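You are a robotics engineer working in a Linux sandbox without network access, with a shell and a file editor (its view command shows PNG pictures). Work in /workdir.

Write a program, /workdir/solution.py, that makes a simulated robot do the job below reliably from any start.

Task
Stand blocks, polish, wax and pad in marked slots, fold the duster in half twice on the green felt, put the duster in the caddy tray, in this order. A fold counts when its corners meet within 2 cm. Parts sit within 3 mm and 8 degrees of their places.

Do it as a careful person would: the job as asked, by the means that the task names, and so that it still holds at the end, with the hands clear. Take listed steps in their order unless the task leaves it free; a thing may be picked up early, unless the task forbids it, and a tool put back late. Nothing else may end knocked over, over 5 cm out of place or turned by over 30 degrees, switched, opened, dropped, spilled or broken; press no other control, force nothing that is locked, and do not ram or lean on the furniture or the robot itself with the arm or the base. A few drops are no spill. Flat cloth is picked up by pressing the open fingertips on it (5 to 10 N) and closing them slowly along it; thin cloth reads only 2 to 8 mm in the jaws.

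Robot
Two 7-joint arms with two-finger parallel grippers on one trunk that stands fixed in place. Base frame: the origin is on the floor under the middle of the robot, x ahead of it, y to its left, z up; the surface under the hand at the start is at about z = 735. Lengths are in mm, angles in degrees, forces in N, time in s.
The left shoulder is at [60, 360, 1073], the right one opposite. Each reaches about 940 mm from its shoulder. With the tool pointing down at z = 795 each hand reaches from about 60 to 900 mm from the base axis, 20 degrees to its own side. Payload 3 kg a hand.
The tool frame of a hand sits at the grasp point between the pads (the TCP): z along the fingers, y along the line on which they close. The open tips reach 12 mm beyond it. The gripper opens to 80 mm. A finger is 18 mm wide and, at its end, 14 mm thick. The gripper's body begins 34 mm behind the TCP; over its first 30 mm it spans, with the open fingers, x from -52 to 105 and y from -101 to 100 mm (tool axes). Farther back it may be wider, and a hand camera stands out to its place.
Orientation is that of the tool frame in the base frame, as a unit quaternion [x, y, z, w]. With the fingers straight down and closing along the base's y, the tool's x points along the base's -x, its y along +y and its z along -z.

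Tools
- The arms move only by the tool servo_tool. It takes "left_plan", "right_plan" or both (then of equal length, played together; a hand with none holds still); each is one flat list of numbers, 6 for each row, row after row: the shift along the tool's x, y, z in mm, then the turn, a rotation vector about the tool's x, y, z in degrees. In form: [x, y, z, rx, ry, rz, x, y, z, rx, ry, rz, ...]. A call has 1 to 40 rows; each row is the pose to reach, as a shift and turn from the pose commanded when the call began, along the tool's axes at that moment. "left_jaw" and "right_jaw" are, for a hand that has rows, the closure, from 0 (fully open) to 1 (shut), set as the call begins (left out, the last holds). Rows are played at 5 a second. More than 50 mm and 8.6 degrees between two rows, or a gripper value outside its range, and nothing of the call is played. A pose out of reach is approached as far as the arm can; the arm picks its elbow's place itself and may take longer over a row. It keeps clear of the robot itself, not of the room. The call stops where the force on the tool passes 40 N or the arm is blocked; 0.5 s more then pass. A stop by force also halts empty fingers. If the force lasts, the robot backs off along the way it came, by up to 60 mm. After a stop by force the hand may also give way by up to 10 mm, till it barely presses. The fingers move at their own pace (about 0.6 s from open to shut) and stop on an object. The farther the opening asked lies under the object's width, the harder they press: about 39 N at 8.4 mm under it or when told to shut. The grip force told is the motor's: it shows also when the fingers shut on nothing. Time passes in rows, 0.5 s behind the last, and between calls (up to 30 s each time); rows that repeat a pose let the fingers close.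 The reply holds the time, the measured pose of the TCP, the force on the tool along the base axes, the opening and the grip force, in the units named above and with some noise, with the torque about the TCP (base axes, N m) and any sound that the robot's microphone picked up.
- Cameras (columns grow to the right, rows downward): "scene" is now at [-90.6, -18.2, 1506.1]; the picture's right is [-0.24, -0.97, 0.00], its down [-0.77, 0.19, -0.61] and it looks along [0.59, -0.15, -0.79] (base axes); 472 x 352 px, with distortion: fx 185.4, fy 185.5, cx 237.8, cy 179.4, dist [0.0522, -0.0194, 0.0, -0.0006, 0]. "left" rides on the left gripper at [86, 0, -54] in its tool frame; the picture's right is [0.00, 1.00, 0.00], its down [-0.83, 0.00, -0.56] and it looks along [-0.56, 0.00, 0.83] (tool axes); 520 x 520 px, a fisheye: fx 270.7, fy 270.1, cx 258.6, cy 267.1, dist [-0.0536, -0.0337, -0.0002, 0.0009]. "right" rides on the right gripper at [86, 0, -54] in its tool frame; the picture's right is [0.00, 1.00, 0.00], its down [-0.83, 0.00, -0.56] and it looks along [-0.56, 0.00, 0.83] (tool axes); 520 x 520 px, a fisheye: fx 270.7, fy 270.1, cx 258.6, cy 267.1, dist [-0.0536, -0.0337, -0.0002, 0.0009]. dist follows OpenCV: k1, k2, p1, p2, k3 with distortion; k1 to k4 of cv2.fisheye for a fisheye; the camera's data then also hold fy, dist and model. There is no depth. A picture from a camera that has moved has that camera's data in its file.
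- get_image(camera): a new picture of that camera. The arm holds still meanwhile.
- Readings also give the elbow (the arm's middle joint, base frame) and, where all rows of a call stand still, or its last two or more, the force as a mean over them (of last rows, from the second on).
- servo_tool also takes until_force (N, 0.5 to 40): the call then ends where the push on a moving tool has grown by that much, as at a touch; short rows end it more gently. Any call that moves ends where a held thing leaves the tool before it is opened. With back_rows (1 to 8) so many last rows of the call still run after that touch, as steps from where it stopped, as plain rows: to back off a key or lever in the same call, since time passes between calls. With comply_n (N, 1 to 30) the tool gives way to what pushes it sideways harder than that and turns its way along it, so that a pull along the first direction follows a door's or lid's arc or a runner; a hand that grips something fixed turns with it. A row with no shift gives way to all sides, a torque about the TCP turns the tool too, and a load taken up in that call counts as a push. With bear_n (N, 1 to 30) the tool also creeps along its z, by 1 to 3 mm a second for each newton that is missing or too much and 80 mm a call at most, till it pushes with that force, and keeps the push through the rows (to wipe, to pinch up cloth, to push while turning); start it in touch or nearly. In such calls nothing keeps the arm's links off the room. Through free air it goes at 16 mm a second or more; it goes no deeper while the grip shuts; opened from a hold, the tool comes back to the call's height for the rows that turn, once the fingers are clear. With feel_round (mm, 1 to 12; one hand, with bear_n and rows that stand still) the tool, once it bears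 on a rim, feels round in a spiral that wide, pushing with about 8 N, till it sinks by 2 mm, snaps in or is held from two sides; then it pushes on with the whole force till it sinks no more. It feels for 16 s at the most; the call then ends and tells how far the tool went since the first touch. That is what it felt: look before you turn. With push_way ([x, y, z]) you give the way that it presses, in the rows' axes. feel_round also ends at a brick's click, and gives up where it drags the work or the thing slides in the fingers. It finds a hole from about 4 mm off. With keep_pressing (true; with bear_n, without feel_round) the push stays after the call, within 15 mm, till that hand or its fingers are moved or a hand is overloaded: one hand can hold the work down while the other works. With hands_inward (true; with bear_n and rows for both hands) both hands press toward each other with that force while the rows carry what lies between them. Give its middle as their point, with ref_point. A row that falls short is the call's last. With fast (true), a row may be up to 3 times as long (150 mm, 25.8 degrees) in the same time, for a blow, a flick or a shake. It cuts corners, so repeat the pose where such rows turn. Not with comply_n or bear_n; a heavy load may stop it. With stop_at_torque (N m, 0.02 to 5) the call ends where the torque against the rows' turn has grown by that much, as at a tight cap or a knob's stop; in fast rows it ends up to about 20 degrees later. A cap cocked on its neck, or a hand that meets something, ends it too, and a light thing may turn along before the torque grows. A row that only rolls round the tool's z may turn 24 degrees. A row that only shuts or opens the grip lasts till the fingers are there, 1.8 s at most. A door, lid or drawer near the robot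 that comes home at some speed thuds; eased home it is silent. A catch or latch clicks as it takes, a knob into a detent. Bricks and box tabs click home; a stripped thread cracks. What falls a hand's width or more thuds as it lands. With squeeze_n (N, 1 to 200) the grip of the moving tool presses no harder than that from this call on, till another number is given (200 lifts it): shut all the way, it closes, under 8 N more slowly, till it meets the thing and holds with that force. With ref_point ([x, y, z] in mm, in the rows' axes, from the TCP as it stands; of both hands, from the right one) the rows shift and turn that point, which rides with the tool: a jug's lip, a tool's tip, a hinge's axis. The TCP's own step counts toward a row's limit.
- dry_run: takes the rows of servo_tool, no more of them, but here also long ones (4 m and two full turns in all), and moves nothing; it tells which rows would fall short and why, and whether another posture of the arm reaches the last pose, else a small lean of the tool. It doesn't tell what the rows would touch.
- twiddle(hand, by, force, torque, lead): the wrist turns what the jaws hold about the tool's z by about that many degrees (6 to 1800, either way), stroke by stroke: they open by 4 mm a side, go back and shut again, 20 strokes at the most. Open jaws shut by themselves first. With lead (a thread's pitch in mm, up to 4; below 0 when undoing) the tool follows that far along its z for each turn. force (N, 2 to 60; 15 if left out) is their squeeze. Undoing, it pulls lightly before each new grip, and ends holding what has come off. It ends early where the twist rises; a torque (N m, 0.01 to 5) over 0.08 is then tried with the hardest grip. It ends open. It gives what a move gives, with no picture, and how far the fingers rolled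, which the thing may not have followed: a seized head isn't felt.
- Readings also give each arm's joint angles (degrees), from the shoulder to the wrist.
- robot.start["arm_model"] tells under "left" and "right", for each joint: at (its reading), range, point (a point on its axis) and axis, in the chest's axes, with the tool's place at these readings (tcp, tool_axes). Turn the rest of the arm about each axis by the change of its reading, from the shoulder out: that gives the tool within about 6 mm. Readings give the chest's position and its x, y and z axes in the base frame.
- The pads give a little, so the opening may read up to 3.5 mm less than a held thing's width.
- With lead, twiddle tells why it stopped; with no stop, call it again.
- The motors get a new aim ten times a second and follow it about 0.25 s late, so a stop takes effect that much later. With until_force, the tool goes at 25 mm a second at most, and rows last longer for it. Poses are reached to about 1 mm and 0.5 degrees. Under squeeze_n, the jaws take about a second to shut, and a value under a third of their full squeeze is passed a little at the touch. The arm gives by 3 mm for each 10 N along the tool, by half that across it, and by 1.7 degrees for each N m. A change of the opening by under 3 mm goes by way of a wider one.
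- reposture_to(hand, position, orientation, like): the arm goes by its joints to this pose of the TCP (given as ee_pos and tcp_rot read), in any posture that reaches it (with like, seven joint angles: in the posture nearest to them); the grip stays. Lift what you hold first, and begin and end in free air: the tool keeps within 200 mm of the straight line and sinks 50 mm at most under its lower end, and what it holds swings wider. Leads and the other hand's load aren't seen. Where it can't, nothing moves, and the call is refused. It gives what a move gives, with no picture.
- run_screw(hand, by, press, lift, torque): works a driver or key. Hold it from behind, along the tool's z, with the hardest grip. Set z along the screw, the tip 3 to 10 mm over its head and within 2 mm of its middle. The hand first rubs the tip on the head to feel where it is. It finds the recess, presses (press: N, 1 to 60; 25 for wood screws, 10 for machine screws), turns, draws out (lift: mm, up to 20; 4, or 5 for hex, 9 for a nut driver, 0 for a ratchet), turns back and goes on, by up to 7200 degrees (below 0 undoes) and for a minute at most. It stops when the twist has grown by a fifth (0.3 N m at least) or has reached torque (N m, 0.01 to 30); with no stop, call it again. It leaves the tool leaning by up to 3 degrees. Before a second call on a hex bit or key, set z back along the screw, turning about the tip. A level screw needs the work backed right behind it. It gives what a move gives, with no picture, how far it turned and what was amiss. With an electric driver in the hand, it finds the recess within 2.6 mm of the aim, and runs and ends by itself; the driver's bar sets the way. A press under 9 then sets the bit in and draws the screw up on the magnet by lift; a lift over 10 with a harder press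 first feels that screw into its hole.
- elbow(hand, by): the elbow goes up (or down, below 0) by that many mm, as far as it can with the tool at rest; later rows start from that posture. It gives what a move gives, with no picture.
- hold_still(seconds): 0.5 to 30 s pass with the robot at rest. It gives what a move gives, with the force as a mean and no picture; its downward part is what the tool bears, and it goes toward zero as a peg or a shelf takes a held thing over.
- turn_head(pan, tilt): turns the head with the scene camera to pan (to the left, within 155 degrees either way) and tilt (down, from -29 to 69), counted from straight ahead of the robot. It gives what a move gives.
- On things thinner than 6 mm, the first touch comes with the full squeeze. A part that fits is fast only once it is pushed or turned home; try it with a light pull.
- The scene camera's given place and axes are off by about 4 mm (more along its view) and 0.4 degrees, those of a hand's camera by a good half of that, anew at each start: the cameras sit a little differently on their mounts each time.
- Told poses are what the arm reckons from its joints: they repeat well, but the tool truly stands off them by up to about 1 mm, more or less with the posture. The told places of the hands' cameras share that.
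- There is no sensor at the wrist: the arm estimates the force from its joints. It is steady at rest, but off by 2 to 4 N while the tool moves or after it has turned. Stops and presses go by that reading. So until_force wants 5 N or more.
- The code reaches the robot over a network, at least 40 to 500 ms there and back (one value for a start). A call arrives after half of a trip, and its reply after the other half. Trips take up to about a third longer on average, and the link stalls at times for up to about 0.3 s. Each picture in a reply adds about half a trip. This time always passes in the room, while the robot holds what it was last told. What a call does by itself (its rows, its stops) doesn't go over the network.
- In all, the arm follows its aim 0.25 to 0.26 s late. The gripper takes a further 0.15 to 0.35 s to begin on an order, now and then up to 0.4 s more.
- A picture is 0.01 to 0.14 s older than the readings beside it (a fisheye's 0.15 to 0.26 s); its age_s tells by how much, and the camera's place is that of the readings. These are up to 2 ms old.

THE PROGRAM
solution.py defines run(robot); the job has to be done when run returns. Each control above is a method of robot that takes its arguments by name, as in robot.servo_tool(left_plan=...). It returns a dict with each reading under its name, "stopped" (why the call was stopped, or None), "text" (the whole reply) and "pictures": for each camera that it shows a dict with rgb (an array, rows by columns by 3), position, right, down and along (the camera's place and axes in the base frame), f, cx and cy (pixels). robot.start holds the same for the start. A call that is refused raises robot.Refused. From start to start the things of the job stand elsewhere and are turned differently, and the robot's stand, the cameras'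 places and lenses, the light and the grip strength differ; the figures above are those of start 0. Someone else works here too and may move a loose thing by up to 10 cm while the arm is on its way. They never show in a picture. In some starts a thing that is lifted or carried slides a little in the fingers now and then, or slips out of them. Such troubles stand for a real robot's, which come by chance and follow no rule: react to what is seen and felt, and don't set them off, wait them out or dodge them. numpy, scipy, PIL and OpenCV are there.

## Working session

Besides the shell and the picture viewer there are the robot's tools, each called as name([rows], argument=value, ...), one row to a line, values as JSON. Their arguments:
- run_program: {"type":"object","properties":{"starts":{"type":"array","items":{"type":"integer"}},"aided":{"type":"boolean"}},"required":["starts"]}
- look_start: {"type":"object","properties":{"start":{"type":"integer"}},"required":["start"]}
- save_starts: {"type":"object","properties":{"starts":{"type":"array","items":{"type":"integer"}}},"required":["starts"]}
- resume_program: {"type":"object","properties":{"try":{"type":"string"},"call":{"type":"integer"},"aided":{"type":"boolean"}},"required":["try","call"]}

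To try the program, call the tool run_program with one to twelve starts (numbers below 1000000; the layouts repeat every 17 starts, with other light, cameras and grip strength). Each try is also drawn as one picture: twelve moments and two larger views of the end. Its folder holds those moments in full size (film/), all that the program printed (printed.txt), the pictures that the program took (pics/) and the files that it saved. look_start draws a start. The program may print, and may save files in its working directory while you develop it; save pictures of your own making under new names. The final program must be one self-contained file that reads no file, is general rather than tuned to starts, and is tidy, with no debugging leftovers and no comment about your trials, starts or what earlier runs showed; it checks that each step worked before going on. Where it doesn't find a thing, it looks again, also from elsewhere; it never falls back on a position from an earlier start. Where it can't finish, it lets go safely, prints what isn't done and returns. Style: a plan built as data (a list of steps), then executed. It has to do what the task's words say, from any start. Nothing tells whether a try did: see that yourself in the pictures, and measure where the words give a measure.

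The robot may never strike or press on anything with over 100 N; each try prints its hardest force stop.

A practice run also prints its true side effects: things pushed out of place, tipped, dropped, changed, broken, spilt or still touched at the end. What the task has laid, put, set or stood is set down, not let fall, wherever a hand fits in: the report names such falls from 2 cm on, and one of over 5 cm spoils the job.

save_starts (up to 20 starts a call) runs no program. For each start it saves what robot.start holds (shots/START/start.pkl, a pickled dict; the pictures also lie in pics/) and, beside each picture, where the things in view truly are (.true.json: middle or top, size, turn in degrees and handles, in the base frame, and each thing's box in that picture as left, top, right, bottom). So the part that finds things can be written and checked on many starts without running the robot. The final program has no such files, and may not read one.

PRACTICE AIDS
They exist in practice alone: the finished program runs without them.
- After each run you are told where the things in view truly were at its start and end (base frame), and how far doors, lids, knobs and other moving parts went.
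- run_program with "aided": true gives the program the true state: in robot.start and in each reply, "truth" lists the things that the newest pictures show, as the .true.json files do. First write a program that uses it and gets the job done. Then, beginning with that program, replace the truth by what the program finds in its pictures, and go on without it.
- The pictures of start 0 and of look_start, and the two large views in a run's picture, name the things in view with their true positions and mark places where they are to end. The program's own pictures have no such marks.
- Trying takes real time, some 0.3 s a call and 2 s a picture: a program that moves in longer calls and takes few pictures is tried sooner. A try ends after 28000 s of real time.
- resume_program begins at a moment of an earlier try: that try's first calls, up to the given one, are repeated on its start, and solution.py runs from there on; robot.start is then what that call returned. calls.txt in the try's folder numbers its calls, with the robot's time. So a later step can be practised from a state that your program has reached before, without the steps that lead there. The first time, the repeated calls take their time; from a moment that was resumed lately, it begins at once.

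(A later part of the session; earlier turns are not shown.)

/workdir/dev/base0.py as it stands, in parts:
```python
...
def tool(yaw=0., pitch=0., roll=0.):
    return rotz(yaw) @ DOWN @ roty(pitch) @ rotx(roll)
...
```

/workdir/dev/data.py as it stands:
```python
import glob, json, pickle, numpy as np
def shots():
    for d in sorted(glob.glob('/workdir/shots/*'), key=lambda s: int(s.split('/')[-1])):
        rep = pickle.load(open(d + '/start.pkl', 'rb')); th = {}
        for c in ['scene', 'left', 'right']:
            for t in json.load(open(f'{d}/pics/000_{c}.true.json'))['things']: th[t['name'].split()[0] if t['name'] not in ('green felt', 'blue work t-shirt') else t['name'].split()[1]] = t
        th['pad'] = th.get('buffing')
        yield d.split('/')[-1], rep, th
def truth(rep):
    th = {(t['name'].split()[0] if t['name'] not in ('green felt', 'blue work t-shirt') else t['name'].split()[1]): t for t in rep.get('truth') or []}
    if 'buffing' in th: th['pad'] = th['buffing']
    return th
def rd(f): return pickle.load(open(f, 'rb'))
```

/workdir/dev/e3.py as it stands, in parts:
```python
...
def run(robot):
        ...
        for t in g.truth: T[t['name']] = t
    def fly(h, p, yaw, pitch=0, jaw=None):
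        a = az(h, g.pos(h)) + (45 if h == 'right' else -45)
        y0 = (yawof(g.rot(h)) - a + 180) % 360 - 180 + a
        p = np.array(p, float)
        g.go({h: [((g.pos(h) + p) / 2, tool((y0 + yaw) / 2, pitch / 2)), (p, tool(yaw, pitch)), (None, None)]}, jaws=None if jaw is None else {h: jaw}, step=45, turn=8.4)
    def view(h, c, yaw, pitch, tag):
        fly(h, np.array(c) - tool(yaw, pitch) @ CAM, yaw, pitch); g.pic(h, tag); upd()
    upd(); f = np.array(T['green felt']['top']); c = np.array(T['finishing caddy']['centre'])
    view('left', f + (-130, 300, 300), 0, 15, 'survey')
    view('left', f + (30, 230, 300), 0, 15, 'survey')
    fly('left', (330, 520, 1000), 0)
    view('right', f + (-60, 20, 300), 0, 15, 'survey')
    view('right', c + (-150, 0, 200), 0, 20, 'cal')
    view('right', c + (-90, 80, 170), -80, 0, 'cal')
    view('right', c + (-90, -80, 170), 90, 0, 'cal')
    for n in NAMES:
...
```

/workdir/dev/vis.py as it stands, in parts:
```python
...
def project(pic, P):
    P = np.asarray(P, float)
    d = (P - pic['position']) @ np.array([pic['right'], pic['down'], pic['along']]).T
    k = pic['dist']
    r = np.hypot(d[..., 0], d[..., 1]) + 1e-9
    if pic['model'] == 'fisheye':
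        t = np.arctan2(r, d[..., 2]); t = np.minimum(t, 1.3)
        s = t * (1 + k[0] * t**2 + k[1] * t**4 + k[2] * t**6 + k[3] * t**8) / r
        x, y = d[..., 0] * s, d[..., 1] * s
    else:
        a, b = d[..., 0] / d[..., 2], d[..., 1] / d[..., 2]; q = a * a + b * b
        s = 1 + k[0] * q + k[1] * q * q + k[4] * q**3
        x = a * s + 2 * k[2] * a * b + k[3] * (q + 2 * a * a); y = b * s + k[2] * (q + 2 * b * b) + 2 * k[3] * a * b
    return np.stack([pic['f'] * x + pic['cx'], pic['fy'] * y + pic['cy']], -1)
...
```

View /tmp/a.png

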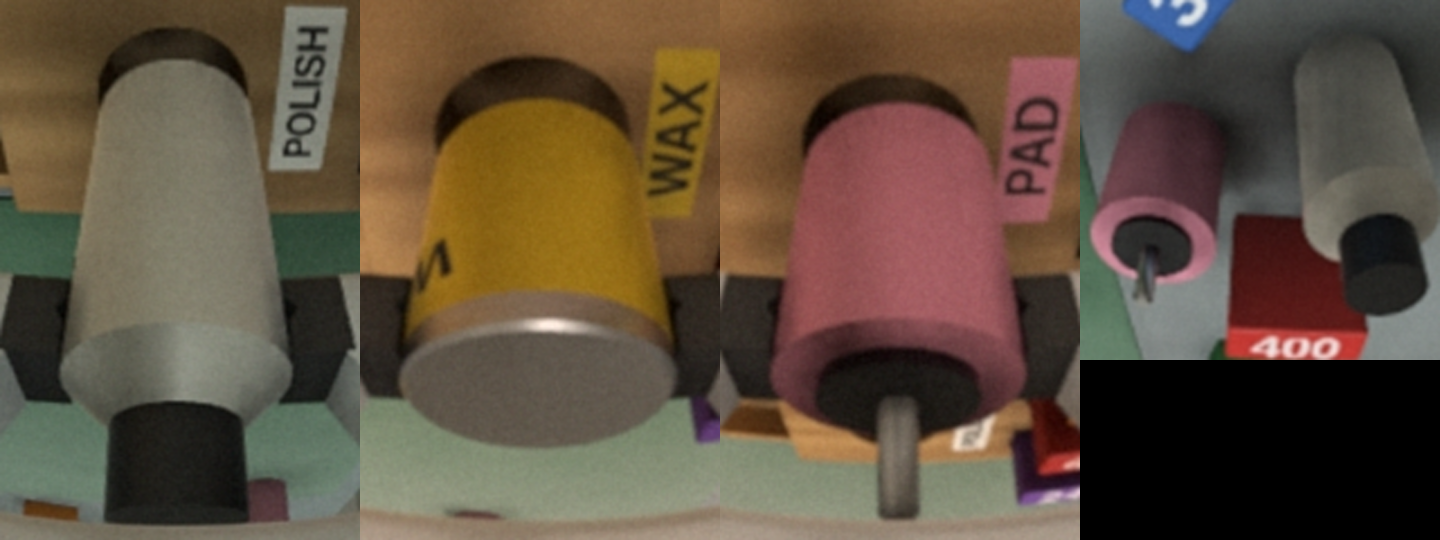

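```bash
cd /workdir/dev; mkdir -p src; cat > src/10_base.py <<'EOF'
"""Tidies a finishing bench: stands the parts in the caddy, folds the duster and lays it in the tray.

Lengths are in mm, angles in degrees and forces in N; places are in the robot's base frame.
"""
import itertools
from dataclasses import dataclass
from functools import cached_property

import cv2
import numpy as np
from scipy import ndimage
from scipy.optimize import linear_sum_assignment
from scipy.spatial.transform import Rotation

TABLE_Z = 735.0
FELT_Z = TABLE_Z + 2.0
FELT_SIDE = 370.0
UP = np.array([0.0, 0.0, 1.0])


class StepFailed(Exception):
    """A step of the plan could not be done."""


# ---------------------------------------------------------------- geometry

def turn(vector):
    return Rotation.from_rotvec(np.array(vector, float), degrees=True).as_matrix()


def turn_vector(matrix):
    return Rotation.from_matrix(matrix).as_rotvec(degrees=True)


def spin(angle):
    return turn(angle * UP)


def norm(v):
    return np.linalg.norm(v, axis=-1)


def unit(v):
    v = np.asarray(v, float)
    return v / (norm(v)[..., None] + 1e-9)


def heading(v):
    return float(np.degrees(np.arctan2(v[1], v[0])))


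def way(angle):
    return np.stack([np.cos(np.radians(angle)), np.sin(np.radians(angle))], -1)


def across(v):
    return np.stack([-v[..., 1], v[..., 0]], -1)


def wrap(angle, period=360.0):
    return (angle + period / 2) % period - period / 2


def at(xy, z):
    xy = np.asarray(xy, float)[..., :2]
    return np.concatenate([xy, np.broadcast_to(z, xy.shape[:-1])[..., None]], -1)


def grid(xs, ys):
    return np.stack(np.meshgrid(xs, ys, indexing="ij"), -1).astype(float)


def ramp(value, zero, one):
    return np.clip((value - zero) / (one - zero), 0.0, 1.0)


def box_distance(points, low, high):
    return norm(np.maximum(0.0, np.maximum(np.subtract(low, points), np.subtract(points, high))))


@dataclass
class Pose:
    """A place and the axes (columns) of a frame."""
    place: np.ndarray
    axes: np.ndarray

    def __call__(self, points):
        return np.asarray(points, float) @ self.axes.T + self.place

    def __matmul__(self, other):
        return Pose(self(other.place), self.axes @ other.axes)

    @property
    def inverse(self):
        return Pose(-self.axes.T @ self.place, self.axes.T)

    @property
    def tilt(self):
        return float(np.degrees(np.arccos(np.clip(self.axes[2, 2], -1.0, 1.0))))

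    def shifted(self, by):
        return Pose(self.place + by, self.axes)

    def at_height(self, z):
        return Pose(at(self.place, z), self.axes)

    def nudged(self, change, frame=np.eye(3)):
        """Shifted by change[:3] and turned on the spot by change[3:], both along the axes of frame."""
        return Pose(self.place + frame @ change[:3], turn(frame @ change[3:]) @ self.axes)

    def towards(self, other, share):
        twist = turn_vector(self.axes.T @ other.axes)
        return Pose(self.place + (other.place - self.place) * share, self.axes @ turn(twist * share))
EOF
cat > src/20_view.py <<'EOF'
# ---------------------------------------------------------------- pictures

# name: hue, hue tolerance, lowest and highest saturation
COLOURS = {
    "purple": (268, 20, 0.34, 1.0), "red": (2, 10, 0.58, 1.0), "orange": (28, 7, 0.67, 1.0),
    "green": (126, 18, 0.47, 1.0), "blue": (216, 14, 0.44, 1.0), "pink": (346, 20, 0.25, 0.52),
    "yellow": (47, 10, 0.52, 1.0), "wood": (33, 9, 0.33, 0.68), "felt": (138, 28, 0.20, 0.62),
}
FINGER = [(x, y, z) for z, half, ys in ((14, 11, (-1, 16)), (-6, 12, (-1, 20)), (-22, 14, (2, 28)), (-36, 14, (2, 28)))
          for x in (-half, half) for y in ys]


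class View:
    """One picture, with the means to look up points of the room in it."""

    def __init__(self, picture, tool=None, opening=0.0, mount_error=np.zeros(6)):
        self.rgb = np.asarray(picture["rgb"])
        self.lens = np.asarray(picture["dist"], float)
        self.fisheye = picture["model"] == "fisheye"
        self.focal = np.array([picture["f"], picture["fy"]])
        self.middle = np.array([picture["cx"], picture["cy"]])
        self.told = Pose(np.array(picture["position"], float),
                         np.array([picture["right"], picture["down"], picture["along"]], float).T)
        self.tool, self.opening = tool, opening
        self.eye = self.remounted(mount_error)
        self.colours = {}

    def remounted(self, mount_error):
        return self.told.nudged(mount_error, self.told.axes)

    def project(self, points, eye=None):
        local = (eye or self.eye).inverse(points)
        k = self.lens
        if self.fisheye:
            off = norm(local[..., :2]) + 1e-9
            angle = np.minimum(np.arctan2(off, local[..., 2]), 1.3)
            flat = local[..., :2] * (angle * np.polyval([*k[3::-1], 1.0], angle ** 2) / off)[..., None]
        else:
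            flat = local[..., :2] / np.maximum(local[..., 2:], 1.0)
            flat = flat * np.polyval([k[4], k[1], k[0], 1.0], np.minimum(norm(flat) ** 2, 3.0))[..., None]
        return flat * self.focal + self.middle

    def silhouette(self, points):
        mask = np.zeros(self.rgb.shape[:2], np.uint8)
        cv2.fillConvexPoly(mask, cv2.convexHull(self.project(points).round().astype(np.int32)), 1)
        return mask

    @cached_property
    def clear(self):
        """1 where the picture shows the room, 0 on the lens's rim and on the camera's own hand."""
        rows, columns = self.rgb.shape[:2]
        mask = np.ones((rows, columns), np.uint8)
        if self.fisheye:
            mask[norm(grid(np.arange(rows), np.arange(columns)) - self.middle[::-1]) > 0.955 * self.focal[0]] = 0
        if self.tool:
            brow = self.project(self.tool([(22, y, -29) for y in range(-200, 201, 10)]))
            cv2.fillPoly(mask, [np.vstack([brow, (2 * columns, rows), (-columns, rows)]).astype(np.int32)], 0)
            for side in (-1, 1):
                mask &= 1 - self.silhouette(self.tool(np.add(FINGER, (0, self.opening / 2, 0)) * (1, side, 1)))
        return cv2.erode(mask, np.ones((5, 5), np.uint8), borderValue=0).astype(np.float32)

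    def clear_of(self, things):
        """Like clear, but also 0 on the things, each given by points of its surface."""
        mask = self.clear.copy()
        for points in things:
            mask[cv2.dilate(self.silhouette(points), np.ones((7, 7), np.uint8)) > 0] = 0
        return mask

    @cached_property
    def hsv(self):
        """Hue, saturation and brightness, with the colour cast of the greyish things taken out."""
        smooth = cv2.GaussianBlur(self.rgb.astype(np.float32) / 255, (0, 0), 0.9)
        _, saturation, value = cv2.split(cv2.cvtColor(smooth, cv2.COLOR_RGB2HSV))
        grey = smooth[(saturation < 0.22) & (value > 0.15) & (value < 0.92)].sum(0, dtype=float) + 1.0
        return cv2.split(cv2.cvtColor(smooth * (grey.mean() / grey).astype(np.float32), cv2.COLOR_RGB2HSV))

    def colour(self, name):
        """How well each pixel suits the named colour, from 0 to 1."""
        if name not in self.colours:
            hue, saturation, value = self.hsv
            if name in COLOURS:
                middle, spread, low, high = COLOURS[name]
                suits = (ramp(abs(wrap(hue - middle)), spread + 3, spread - 2) * ramp(value, 0.04, 0.08)
                         * ramp(saturation, low - 0.05, low + 0.04) * ramp(saturation, high + 0.06, high - 0.03))
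            else:
                shade = value / (cv2.dilate(value, np.ones((31, 31), np.uint8)) + 1e-3)
                if name == "black":
                    suits = ramp(shade, 0.62, 0.45) * ramp(saturation, 0.45, 0.3)
                else:
                    suits = ramp(shade, 0.25, 0.4) * ramp(saturation, 0.32, 0.2)
            self.colours[name] = suits.astype(np.float32)
        return self.colours[name]

    @cached_property
    def tones(self):
        """Brightness and two colour differences, on a scale on which steps count alike in light and shade."""
        logs = np.log(cv2.GaussianBlur(self.rgb.astype(np.float32), (0, 0), 0.7) + 25.0)
        return logs @ np.array([[0.3, 0.5, 0.2], [1.0, -1.0, 0.0], [-0.45, -0.45, 0.9]], np.float32).T

    @cached_property
    def edges(self):
        """Edge strength (up to 1) times the cosine and the sine of twice the edge normal's angle."""
        du, dv = (cv2.Sobel(self.tones, cv2.CV_32F, *order, scale=1 / 8) for order in ((1, 0), (0, 1)))
        doubled = cv2.GaussianBlur(np.dstack([(du * du - dv * dv).sum(2), (2 * du * dv).sum(2)]), (0, 0), 0.8)
        return (doubled / (norm(doubled)[..., None] + 0.03 ** 2)).astype(np.float32)


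def sample(image, pixels):
    """The image's values at the pixels; 0 outside it."""
    flat = np.asarray(pixels, np.float32).reshape(-1, 2)
    padded = np.vstack([flat, np.zeros((256 - len(flat) % 256, 2), np.float32)]).reshape(-1, 256, 2)
    values = cv2.remap(image, padded, None, cv2.INTER_LINEAR).reshape(-1, *image.shape[2:])
    return values[:len(flat)].reshape(pixels.shape[:-1] + image.shape[2:])


def edge_offsets(view, pixels, normals, reach, brighter=None):
    """How far along its normal the likeliest edge lies from each pixel, and how distinct that edge is.

    Where brighter is set, only an edge counts at which the picture gets brighter along the normal.
    """
    steps = np.arange(-reach - 1.5, reach + 1.6, 0.5)
    line = pixels[:, None] + steps[:, None] * normals[:, None]
    tones = np.mean([sample(view.tones, line + side * across(normals)[:, None]) for side in (-1.2, 0.0, 1.2)], 0)
    change = tones[:, 4:] - tones[:, :-4]
    strength, steps = norm(change), steps[2:-2]
    if brighter is not None:
        strength = np.where(brighter[:, None], np.maximum(change[..., 0], 0.0), strength)
    peaks = (strength[:, 1:-1] >= strength[:, :-2]) & (strength[:, 1:-1] > strength[:, 2:])
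    merit = peaks * strength[:, 1:-1] / (strength[:, 1:-1] + 0.12) * np.exp(-0.7 * (steps[1:-1] / reach) ** 2)
    best, rows = merit.argmax(1) + 1, np.arange(len(pixels))
    before, peak, after = (strength[rows, best + i] for i in (-1, 0, 1))
    offsets = steps[best] + np.clip(0.25 * (after - before) / (2 * peak - before - after + 1e-9), -0.25, 0.25)
    return offsets, ramp(peak, 0.025, 0.09) * peaks[rows, best - 1]


def edge_pixels(view, pose, points, tangents):
    pixels = view.project(pose(points))
    return pixels, across(unit(view.project(pose(points + 0.1 * tangents)) - pixels))


def fit_edges(sightings, sigma, reaches):
    """Finds the change (0 give or take sigma) that lays a model's edges on those of its pictures.

    sightings(change) lists for each picture: the view, a function from a change to the edges' pixels,
    their normals, and which of them get brighter along the normal.
    Gives the change and the share of the model's edges that the pictures bear out.
    """
    sigma = np.array(sigma, float)
    change, support = np.zeros(len(sigma)), 0.0
    free = np.flatnonzero(sigma)
    prior = np.diag(sigma[free] ** -2.0)
    for reach in reaches:
        rows = []
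        for view, pixels_at, normals, brighter in sightings(change):
            if len(normals):
                pixels = pixels_at(change)
                slopes = [((pixels_at(change + 0.01 * np.eye(len(sigma))[i]) - pixels) * normals).sum(1) / 0.01
                          for i in free]
                rows.append(np.column_stack([*edge_offsets(view, pixels, normals, reach, brighter), *slopes]))
        if sum(map(len, rows)) < 12:
            return change, 0.0
        rows = np.vstack(rows)
        offsets, distinct, slopes = rows[:, 0], rows[:, 1], rows[:, 2:]
        step = np.zeros(len(free))
        for scale in np.geomspace(reach, max(reach / 5, 0.5), 6):
            weights = distinct / (1 + ((offsets - slopes @ step) / scale) ** 2) ** 2
            step = np.linalg.solve(slopes.T * weights @ slopes + prior,
                                   slopes.T @ (weights * offsets) - prior @ change[free])
        change[free] += step
        support = float(np.mean(distinct * (abs(offsets - slopes @ step) < 1.2)))
    return change, support


def match_plan(views, z, evidence, pattern, yaws, cell=4.0):
    """Finds a level pattern at height z in front of the robot. Gives its pose and how well it matches.

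    evidence(view) is an image and pattern(points) a function of the plane, both from -1 to 1.
    """
    points = at(grid(np.arange(-100, 1250, cell), np.arange(-1100, 1100, cell)), z)
    total, weight = 0.0, 0.3
    for view in views:
        pixels = view.project(points)
        seen = sample(view.clear, pixels)
        total, weight = total + seen * sample(evidence(view), pixels), weight + seen
    plan = (total / weight).astype(np.float32)
    half = int(290 / cell)
    window = grid(*[np.arange(-half, half + 1) * cell] * 2)
    matches = []
    for yaw in yaws:
        template = pattern(window @ spin(yaw)[:2, :2]).astype(np.float32)
        _, score, _, (column, row) = cv2.minMaxLoc(cv2.matchTemplate(plan, template, cv2.TM_CCORR))
        matches.append((Pose(points[row + half, column + half], spin(yaw)), score / abs(template).sum()))
    return max(matches, key=lambda match: match[1])


def rectangle_edges(middle, size, gap=5.0):
    """Points and tangents, anticlockwise, round a level rectangle."""
    corners = np.add(middle, np.array([(1, -1), (1, 1), (-1, 1), (-1, -1)]) * size / 2)
    sides = [line_edge(at(a, 0.0), at(b, 0.0), gap) for a, b in zip(corners, np.roll(corners, -1, 0))]
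    return np.vstack(sides)


def line_edge(start, end, gap=3.0):
    """Rows of a point and its tangent along a straight edge, short of its ends."""
    length, tangent = norm(end - start), unit(end - start)
    points = start + np.linspace(2.0, length - 2.0, max(2, int(length / gap)))[:, None] * tangent
    return np.hstack([points, np.broadcast_to(tangent, points.shape)])


def circle_edge(middle, radius, z=0.0, count=36):
    out = way(np.arange(count) * 360 / count)
    return np.hstack([at(middle + radius * out, z), at(across(out), 0.0)])


def find_felt(views):
    """The pose of the felt's middle, or None."""
    def pattern(points):
        off = abs(points).max(-1) - FELT_SIDE / 2
        return 1.0 * (off < 0) - 1.0 * ((off >= 0) & (off < 20))

    pose, score = match_plan(views, FELT_Z, lambda view: 2 * view.colour("felt") - 1, pattern, range(-45, 45, 3))
    return pose if score > 0.3 else None
EOF
cat > src/30_caddy.py <<'EOF'
# ---------------------------------------------------------------- the caddy

class Caddy:
    """The caddy's shape. Its frame lies in the middle of its top, with x from the slots towards the tray."""
    SIZE = np.array([396.0, 240.0])
    TOP_Z = TABLE_Z + 34.0
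    SLOT_DEPTH = 26.0
    SLOT_SIZE = np.array([52.0, 22.0])
    SLOTS = [np.array([-150.0, y]) for y in (96.0, 48.0, 0.0, -48.0, -96.0)]
    HOLES = [(np.array([-72.0, y]), radius) for y, radius in ((80.0, 19.0), (0.0, 23.0), (-80.0, 21.0))]
    LABELS = ([(slot - (37.0, 0.0), np.array([14.0, 42.0])) for slot in SLOTS]
              + [(hole - (34.0, 0.0), np.array([15.0, 52.0])) for hole, _ in HOLES])
    TRAY = np.array([84.0, 0.0, -28.0])
    TRAY_SIZE = np.array([216.0, 228.0])
    RIMS = np.vstack([rectangle_edges(slot, size, 3.0) for slot, size in zip(SLOTS, itertools.repeat(SLOT_SIZE))]
                     + [circle_edge(*hole) for hole in HOLES])
    EDGES = np.vstack([RIMS] + [rectangle_edges(*label) for label in LABELS])

    @classmethod
    def pattern(cls, points):
        off = (abs(points) - cls.SIZE / 2).max(-1)
        plan = 1.0 * (off < 0) - 1.0 * ((off >= 0) & (off < 20))
        for middle, size in cls.LABELS + [(slot, cls.SLOT_SIZE) for slot in cls.SLOTS]:
            plan[(abs(points - middle) < size / 2).all(-1)] = -1.0
        for middle, radius in cls.HOLES:
            plan[norm(points - middle) < radius] = -1.0
        return plan

    @classmethod
    def find(cls, views):
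        """The caddy's rough pose, or None."""
        def lit_wood(view):
            value = view.hsv[2]
            lit = ramp(value / (cv2.blur(value, (41, 41)) + 1e-3), 0.6, 0.85)
            return (2 * view.colour("wood") * lit - 1).astype(np.float32)

        pose, score = match_plan(views, cls.TOP_Z, lit_wood, cls.pattern, range(-180, 180, 3))
        return pose if score > 0.25 else None

    @classmethod
    def sighting(cls, view, pose, clear, pixels_of):
        pixels, normals = edge_pixels(view, pose, cls.EDGES[:, :3], cls.EDGES[:, 3:])
        seen = sample(clear, pixels) > 0.99
        is_rim = np.arange(len(cls.EDGES)) < len(cls.RIMS)
        return view, lambda change: pixels_of(view, change, cls.EDGES[seen, :3]), normals[seen], is_rim[seen]

    @classmethod
    def track(cls, view, pose, hidden_by=(), reaches=(12, 7, 4, 2.5)):
        """The caddy's exact pose near a given one, and the share of its edges that were found."""
        def pixels_of(_, change, points):
            return view.project(pose.nudged(change)(points))

        clear = view.clear_of(hidden_by)
        change, support = fit_edges(lambda c: [cls.sighting(view, pose.nudged(c), clear, pixels_of)],
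                                    (8, 8, 0.5, 0.1, 0.1, 3), reaches)
        return pose.nudged(change), support

    @classmethod
    def calibrate(cls, views, pose):
        """From several views of one hand: the caddy's pose, how that camera sits off its mount, and the support."""
        def pixels_of(view, change, points):
            return view.project(pose.nudged(change[:6])(points), view.remounted(change[6:]))

        def sightings(change):
            for view in views:
                view.eye = view.remounted(change[6:])
            return [cls.sighting(view, pose.nudged(change[:6]), view.clear, pixels_of) for view in views]

        change, support = fit_edges(sightings, (8, 8, 0.05, 0, 0, 3, 2, 2, 3, 0.15, 0.15, 0.15), (14, 10, 6, 3, 2.5))
        return pose.nudged(change[:6]), change[6:], support

    @classmethod
    def read_labels(cls, views, pose, parts):
        """Pairs each part with the slot or hole whose label has the part's colour. Gives their middles by name."""
        middles = cls.SLOTS + [hole for hole, _ in cls.HOLES]
        spots = grid(np.linspace(-0.4, 0.4, 7), np.linspace(-0.45, 0.45, 19))
        suits = np.zeros((len(parts), len(middles)))
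        for (i, part), (j, (middle, size)) in itertools.product(enumerate(parts), enumerate(cls.LABELS)):
            if isinstance(part, Block) == (j < len(cls.SLOTS)):
                points = pose(at(middle + spots * size, 0.0))
                suits[i, j] = 1 + np.mean([sample(view.colour(part.colour), view.project(points)) for view in views])
        return {parts[i].name: middles[j] for i, j in zip(*linear_sum_assignment(-suits))}
EOF
cat > src/25_parts.py <<'EOF'
# ---------------------------------------------------------------- the parts and how they look

class Part:
    """A rigid part. Its frame lies in the middle of its foot, with z up along it."""
    name: str
    colour: str
    width: float        # between the jaws
    height: float
    grip_height: float
    skin: np.ndarray    # points of the surface
    normals: np.ndarray
    paints: np.ndarray  # the colours that each of them may show, joined by "|"
    rests: list         # the ways it can rest, upright first: its pose over the spot, and the yaws that differ

    def outline(self, eye):
        """Rows of a point and its tangent on the edges that show from the eye (in the part's frame)."""
        raise NotImplementedError

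    def hint(self, view, spots):
        """How much the picture suggests that the part is on each of the spots."""
        return np.mean([sample(view.colour(self.colour), view.project(spots + z * UP)) for z in (8, 18, 32)], 0)

    def paint_match(self, view, pose, clear, shifts=np.zeros((1, 3))):
        """For each shift of the pose: the visible area of the part that has its colour, and all the visible area."""
        facing = (unit(pose.inverse(view.eye.place) - self.skin) * self.normals).sum(1)
        right, visible = np.zeros(len(shifts)), np.zeros(len(shifts))
        for paint in np.unique(self.paints):
            chosen = (self.paints == paint) & (facing > 0.15)
            if chosen.any():
                pixels = view.project(pose(self.skin[chosen]) + shifts[:, None])
                seen = sample(clear, pixels) * facing[chosen]
                right += (seen * np.max([sample(view.colour(name), pixels) for name in paint.split("|")], 0)).sum(1)
                visible += seen.sum(1)
        return np.array([right, visible])

    def likeness(self, views, clears, pose, shifts=np.zeros((1, 3))):
        """For each shift of the pose, how much the pictures look like the part there, from 0 to 1."""
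        paint, edge = np.zeros((2, len(shifts))), np.zeros((2, len(shifts)))
        for view, clear in zip(views, clears):
            paint += self.paint_match(view, pose, clear, shifts)
            edges = self.outline(pose.inverse(view.eye.place))[::2]
            _, normals = edge_pixels(view, pose, edges[:, :3], edges[:, 3:])
            doubled = np.column_stack([normals[:, 0] ** 2 - normals[:, 1] ** 2, 2 * normals.prod(1)])
            pixels = view.project(pose(edges[:, :3]) + shifts[:, None])
            seen = sample(clear, pixels)
            edge += [(seen * (sample(view.edges, pixels) * doubled).sum(-1)).sum(1), seen.sum(1)]
        return paint[0] / (paint[1] + 3) * np.maximum(edge[0], 0) / (edge[1] + 4)

    def fit(self, views, clears, pose, sigma, frame=np.eye(3), reaches=(6, 4, 2.5), pivot=0.0):
        """The exact pose near a given one, and the share of the part's edges that were found.

        sigma tells how far it may shift along and turn about the axes of frame, round its point at height pivot.
        """
        def moved(change):
            lever = Pose(pivot * UP, np.eye(3))
            return (pose @ lever).nudged(change, frame) @ lever.inverse

        def sighting(view, clear, change):
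            edges = self.outline(moved(change).inverse(view.eye.place))
            pixels, normals = edge_pixels(view, moved(change), edges[:, :3], edges[:, 3:])
            seen = sample(clear, pixels) > 0.99
            return view, lambda c: view.project(moved(c)(edges[seen, :3])), normals[seen], None

        change, support = fit_edges(lambda c: [sighting(*pair, c) for pair in zip(views, clears)], sigma, reaches)
        return moved(change), support

    def settle(self, views, clears, spot, rests, span=12.0):
        """The likeliest resting pose within span of a spot on the table, and its likeness."""
        shifts = at(grid(*[np.linspace(-span, span, 9)] * 2).reshape(-1, 2), 0.0)
        guesses = []
        for rest, yaws in rests:
            for yaw in yaws:
                pose = Pose(spot, spin(yaw)) @ rest
                scores = self.likeness(views, clears, pose, shifts)
                guesses.append((scores.max(), pose.shifted(shifts[scores.argmax()])))
        guesses.sort(key=lambda guess: -guess[0])
        poses = [self.fit(views, clears, pose, (5, 5, 0, 0, 0, 10))[0] for _, pose in guesses[:3]]
        return max(((pose, self.agreement(views, clears, pose)) for pose in poses), key=lambda found: found[1])

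    def agreement(self, views, clears, pose):
        """Like likeness, but each camera may be a little off."""
        shifts = at(grid(*[np.linspace(-3, 3, 5)] * 2).reshape(-1, 2), 0.0)
        scores = [self.likeness([view], [clear], pose, shifts).max() for view, clear in zip(views, clears)]
        shown = [sample(clear, view.project(pose(self.skin))).mean() ** 2 for view, clear in zip(views, clears)]
        return float(np.dot(scores, shown) / max(sum(shown), 0.5))

    def search(self, views, clears, spots, rests):
        """The likeliest resting pose on a grid of spots, and its likeness."""
        seen = [sample(clear, view.project(spots + 30 * UP)) for view, clear in zip(views, clears)]
        hints = sum(self.hint(view, spots) * shown for view, shown in zip(views, seen)) / (sum(seen) + 0.5)
        hints = ndimage.gaussian_filter(hints, 1.5)
        found = []
        while len(found) < 4 and not any(score > 0.55 for _, score in found):
            spot = spots[np.unravel_index(hints.argmax(), hints.shape)]
            hints[norm(spots - spot) < 20] = 0
            found.append(self.settle(views, clears, spot, rests))
        return max(found, key=lambda match: match[1])


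class Block(Part):
    """A sanding block, with its grit printed in white on top."""
    SIZE = np.array([50.0, 20.0, 60.0])
    width, height, grip_height = 20.0, 60.0, 50.0

    def __init__(self, colour):
        self.name, self.colour = f"{colour} block", colour
        skin, normals, paints = [], [], []
        for axis, side in itertools.product(range(3), (-1, 1)):
            spans = [[side * size / 2] if i == axis else np.linspace(3 - size / 2, size / 2 - 3, int(size / 6))
                     for i, size in enumerate(self.SIZE)]
            face = list(itertools.product(*spans))
            skin += face
            normals += [side * np.eye(3)[axis]] * len(face)
            paints += [f"{colour}|white" if (axis, side) == (2, 1) else colour] * len(face)
        self.skin, self.normals, self.paints = np.array(skin) + 30 * UP, np.array(normals), np.array(paints)
        self.rests = [(Pose(high / 2 * UP, turn(tip)) @ Pose(-30 * UP, np.eye(3)), range(0, 180, 12))
                      for high, tip in ((60, (0, 0, 0)), (20, (90, 0, 0)), (50, (0, 90, 0)))]

    def outline(self, eye):
        half, eye = self.SIZE / 2, eye - 30 * UP
        edges = []
        for (i, j), si, sj in itertools.product(((0, 1), (0, 2), (1, 2)), (-1, 1), (-1, 1)):
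            if si * eye[i] > half[i] or sj * eye[j] > half[j]:
                middle, along = (si * np.eye(3)[i] + sj * np.eye(3)[j]) * half + 30 * UP, np.eye(3)[3 - i - j] * half
                edges.append(line_edge(middle - along, middle + along))
        return np.vstack(edges)


class Round(Part):
    """A round part, given from its foot up by (radius, height, colour of the surface up to there)."""

    def __init__(self, name, grip_height, profile):
        self.name, self.grip_height, self.colour = name, grip_height, profile[0][2]
        self.width, self.height = 2.0 * profile[0][0], float(profile[-1][1])
        knots = np.array([(profile[0][0], 0.0)] + [knot[:2] for knot in profile], float)
        self.bands = [(a, b, -across(unit(b - a))) for a, b in zip(knots, knots[1:])]
        skin, normals, paints = [], [], []
        for (a, b, normal), (_, _, paint) in zip(self.bands, profile):
            rings = max(1, round(norm(b - a) / 6))
            for radius, z in a + (np.arange(rings)[:, None] + 0.5) / rings * (b - a):
                out = way(np.linspace(0, 360, max(3, int(radius)), endpoint=False))
                skin.append(at(radius * out, z))
                normals.append(at(normal[0] * out, normal[1]))
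                paints += [paint] * len(out)
        self.skin, self.normals, self.paints = np.vstack(skin), np.vstack(normals), np.array(paints)
        lying = Pose(self.width / 2 * UP, turn((0, 90, 0))) @ Pose(-knots[1, 1] / 2 * UP, np.eye(3))
        self.rests = [(Pose(np.zeros(3), np.eye(3)), [0]), (lying, range(0, 360, 12))]

    def outline(self, eye):
        def faces_eye(points, normal):
            return ((eye - points) * at(normal[0] * unit(points[:, :2]), normal[1])).sum(1) > 0

        edges, below = [], np.array([0.0, -1.0])
        for a, b, normal in self.bands:
            if a[0] > 5:
                ring = circle_edge(0.0, a[0], a[1], int(2 * a[0]))
                edges.append(ring[faces_eye(ring[:, :3], normal) | faces_eye(ring[:, :3], below)])
            if a[0] == b[0] and 5 < a[0] < norm(eye[:2]) and b[1] - a[1] > 5:
                for side in (-1, 1):
                    limb = a[0] * way(heading(eye) + side * np.degrees(np.arccos(a[0] / norm(eye[:2]))))
                    edges.append(line_edge(at(limb, a[1]), at(limb, b[1])))
            below = normal
        edges = np.vstack(edges)
        sight = edges[:, None, :3] + np.arange(3.0, 40.0, 3.0)[:, None] * unit(eye - edges[:, :3])[:, None]
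        hidden = np.zeros(len(edges), bool)
        for a, b, _ in self.bands:
            hidden |= ((sight[..., 2] > a[1]) & (sight[..., 2] < b[1]) & (norm(sight[..., :2]) < b[0] - 0.5)).any(1)
        return edges[~hidden]


class Bottle(Round):
    """A white bottle, best told from the grey table by its black cap."""

    def hint(self, view, spots):
        cap = sample(view.colour("black"), view.project(spots + (self.height - 6) * UP))
        bright = view.colour("white") * ramp(view.hsv[2] / (cv2.blur(view.hsv[2], (41, 41)) + 1e-3), 0.8, 1.3)
        shoulder = [sample(bright, view.project(spots + at(15 * way(angle), 72.0))) for angle in range(0, 360, 60)]
        return cap * np.mean(shoulder, 0)


BLOCKS = [Block(colour) for colour in ("purple", "red", "orange", "green", "blue")]
POLISH = Bottle("polish", 58.0, [(18, 68, "white"), (10, 78, "white"), (10, 94, "black"), (0, 94, "black")])
WAX = Round("wax", 46.0, [(22, 46, "yellow"), (22, 54, "white|black"), (0, 54, "white")])
PAD = Round("pad", 47.0, [(20, 54, "pink"), (12, 54, "pink"), (12, 56, "black"), (2, 56, "black"),
                          (2, 76, "white|black")])
PARTS = BLOCKS + [POLISH, WAX, PAD]
EOF
cat > lib.py <<'EOF'
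import glob as _g
for _f in sorted(_g.glob('/workdir/dev/src/*.py')): exec(compile(open(_f).read(), _f, 'exec'))
from data import *
from vis import save, tile
np.set_printoptions(suppress=True, precision=2, linewidth=200)
def mkview(rep, cam=None, fix=np.zeros(6)):
    cam = cam or next(iter(rep['pictures']))
    if cam == 'scene': return View(rep['pictures'][cam])
    p = rep['pictures'][cam]
    if cam + '_ee_pos' in rep:
        return View(p, Pose(np.array(rep[cam + '_ee_pos']), Rotation.from_quat(rep[cam + '_tcp_rot']).as_matrix()), rep[cam + '_width'], rep.get('fix', fix))
    A = np.array([p['right'], p['down'], p['along']]).T @ np.array([[0, 1, 0], [-.8269, 0, -.5623], [-.5623, 0, .8269]])
    return View(p, Pose(p['position'] - A @ [85.2, 0.2, -54.4], A), rep.get('w', 80), fix)
def draw(view, pts, im=None, col=(255, 0, 255), k=2):
    im = cv2.resize(view.rgb, None, fx=k, fy=k, interpolation=cv2.INTER_CUBIC) if im is None else im
    for u, v in view.project(pts): cv2.circle(im, (int(round((u + .5) * k - .5)), int(round((v + .5) * k - .5))), 1, col, -1)
    return im
EOF
python3 - <<'EOF'
from lib import *
import time
print(rd('../runs/005_start25/p004_right_cal.pkl').keys())
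for s,rep,th in shots():
    t=time.time(); V=[mkview(rep,c) for c in ('scene','left','right')]
    f=find_felt(V); c=Caddy.find(V)
    print(s,f and (f.place-th['felt']['top'], heading(f.axes[:,0])), c and (c.place[:2]-th['finishing']['centre'][:2],heading(c.axes[:,0])),round(time.time()-t,1))
res=[]
for d in (17,21,25):
    reps=[rd(f) for f in sorted(glob.glob(f'../runs/005_start{d}/*cal.pkl'))]; V=[mkview(r) for r in reps]
    c=Caddy.find(V); p,fix,sup=Caddy.calibrate(V,c)
    print(p.place-truth(reps[0])['finishing']['centre'],heading(p.axes[:,0]),fix,sup, [v[1] for v in Caddy.read_labels(V,p,PARTS).values()])
    for v in V:
        q,s=Caddy.track(v,p); print('   ',q.place-p.place,turn_vector(q.axes),s)
        feats=[rectangle_edges(s,Caddy.SLOT_SIZE,3.) for s in Caddy.SLOTS]+[circle_edge(*h) for h in Caddy.HOLES]+[rectangle_edges(*l) for l in Caddy.LABELS]
        row=[]
        for i,E in enumerate(feats):
            px,n=edge_pixels(v,q,E[:,:3],E[:,3:]); o,w=edge_offsets(v,px,n,3,np.full(len(E),i<8)); out=-across(E[:,3:5])
            sc=((v.project(q(E[:,:3]+at(out,0.)))-px)*n).sum(1); mm=o/sc
            row.append([np.median(mm[out@dd>.8]) for dd in ((1,0),(-1,0),(0,1),(0,-1))])
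        res.append(row)
print(np.median(res,0))
EOF
```

```text
dict_keys(['stopped', 'text', 'taken', 'truth', 'pictures'])
0 (array([ 2., -4.,  0.]), 0.0) (array([2., 6.]), 3.0000000000000004) 1.4
1 (array([-6.,  2.,  0.]), 0.0) (array([-6.,  8.]), 3.0000000000000004) 1.3
2 (array([-4., -2.,  0.]), 0.0) (array([-4.,  8.]), 3.0000000000000004) 1.3
3 (array([ 2., -4.,  0.]), 0.0) (array([-2.,  2.]), 3.0000000000000004) 1.3
4 (array([0., 2., 0.]), 0.0) (array([0., 8.]), 3.0000000000000004) 1.4
5 (array([-2.,  0.,  0.]), 0.0) (array([-6., 10.]), 3.0000000000000004) 1.3
6 (array([2., 4., 0.]), 0.0) (array([-2., 10.]), 3.0000000000000004) 1.3
7 (array([2., 4., 0.]), 0.0) (array([-6., 18.]), 6.000000000000001) 1.3
8 (array([0., 0., 0.]), 0.0) (array([-4., 10.]), 3.0000000000000004) 1.4
9 (array([-2.,  4.,  0.]), 0.0) (array([-2., 14.]), 3.0000000000000004) 1.3
10 (array([ 0., -2.,  0.]), 0.0) (array([-4.,  8.]), 3.0000000000000004) 1.3
11 (array([0., 0., 0.]), 0.0) (array([-4.,  2.]), 3.0000000000000004) 1.3
12 (array([4., 0., 0.]), 0.0) (array([0., 6.]), 3.0000000000000004) 1.3
13 (array([2., 0., 0.]), 0.0) (array([ 2., 10.]), 3.0000000000000004) 1.3
14 (array([-2., -2.,  0.]), 0.0) (array([-2.,  4.]), 3.0000000000000004) 1.3
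15 (array([4., 4., 0.]), 0.0) (array([ 8., 10.]), 3.0000000000000004) 1.3
16 (array([0., 0., 0.]), 0.0) (array([-4.,  6.]), 3.0000000000000004) 1.3
[-0.52 -1.38 17.  ] -0.5164277500346304 [ 0.89 -0.04 -7.56 -0.07 -0.03  0.2 ] 0.6989212625599527 [np.float64(96.0), np.float64(48.0), np.float64(0.0), np.float64(-48.0), np.float64(-96.0), np.float64(80.0), np.float64(0.0), np.float64(-80.0)]
    [-0.12  0.27 -0.09] [-0.02 -0.01 -0.33] 0.7123211454564207
    [1.12 0.51 0.04] [-0.02  0.03 -0.24] 0.656096325056492
    [ 0.34 -0.22 -0.1 ] [-0.    0.01 -0.53] 0.6881226846016943
[-1.   -0.39 17.  ] -0.5117910934401183 [ 0.91 -0.22 -2.35 -0.09 -0.09  0.15] 0.6665668018045531 [np.float64(96.0), np.float64(48.0), np.float64(0.0), np.float64(-48.0), np.float64(-96.0), np.float64(80.0), np.float64(0.0), np.float64(-80.0)]
    [-0.54  0.49 -0.28] [-0.02 -0.03 -0.38] 0.710624002537516
    [0.17 0.18 0.  ] [-0.01  0.03 -0.44] 0.6318695408822987
    [ 0.57 -0.14  0.13] [-0.    0.03 -0.56] 0.6891267812392843
[-0.5  -1.05 17.  ] -0.07860589437120778 [-0.14 -0.78 -3.07 -0.03  0.07  0.09] 0.6972952007074825 [np.float64(96.0), np.float64(48.0), np.float64(0.0), np.float64(-48.0), np.float64(-96.0), np.float64(80.0), np.float64(0.0), np.float64(-80.0)]
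    [-0.29  0.29 -0.7 ] [ 0.01 -0.07 -0.05] 0.7156523178523616
    [0.46 0.02 0.41] [ 0.01  0.08 -0.16] 0.6548323471400395
    [ 0.92 -0.26  0.23] [-0.    0.06 -0.18] 0.6496062992125984
[[-1.06  0.49 -0.5  -0.1 ]
 [-1.17  0.7  -0.28 -0.11]
 [-1.16  0.71 -0.03 -0.09]
 [-1.27  0.75 -0.15 -0.16]
 [-1.2   0.57 -0.15 -0.47]
 [ 0.97 -1.58 -0.85  0.29]
 [ 0.99 -1.29 -0.1  -0.36]
 [ 0.98 -1.56  0.52 -0.61]
 [-0.65  1.17 -0.01 -0.34]
 [-0.94  0.45 -0.2  -0.44]
 [-0.63 -0.25 -0.06 -0.15]
 [-1.36  0.97 -0.55 -0.36]
 [-0.16  0.66 -0.34  0.31]
 [ 0.77 -0.03 -0.29  0.16]
 [ 0.61 -0.18 -0.41 -0.51]
 [ 0.63 -0.1   0.18 -0.18]]
```

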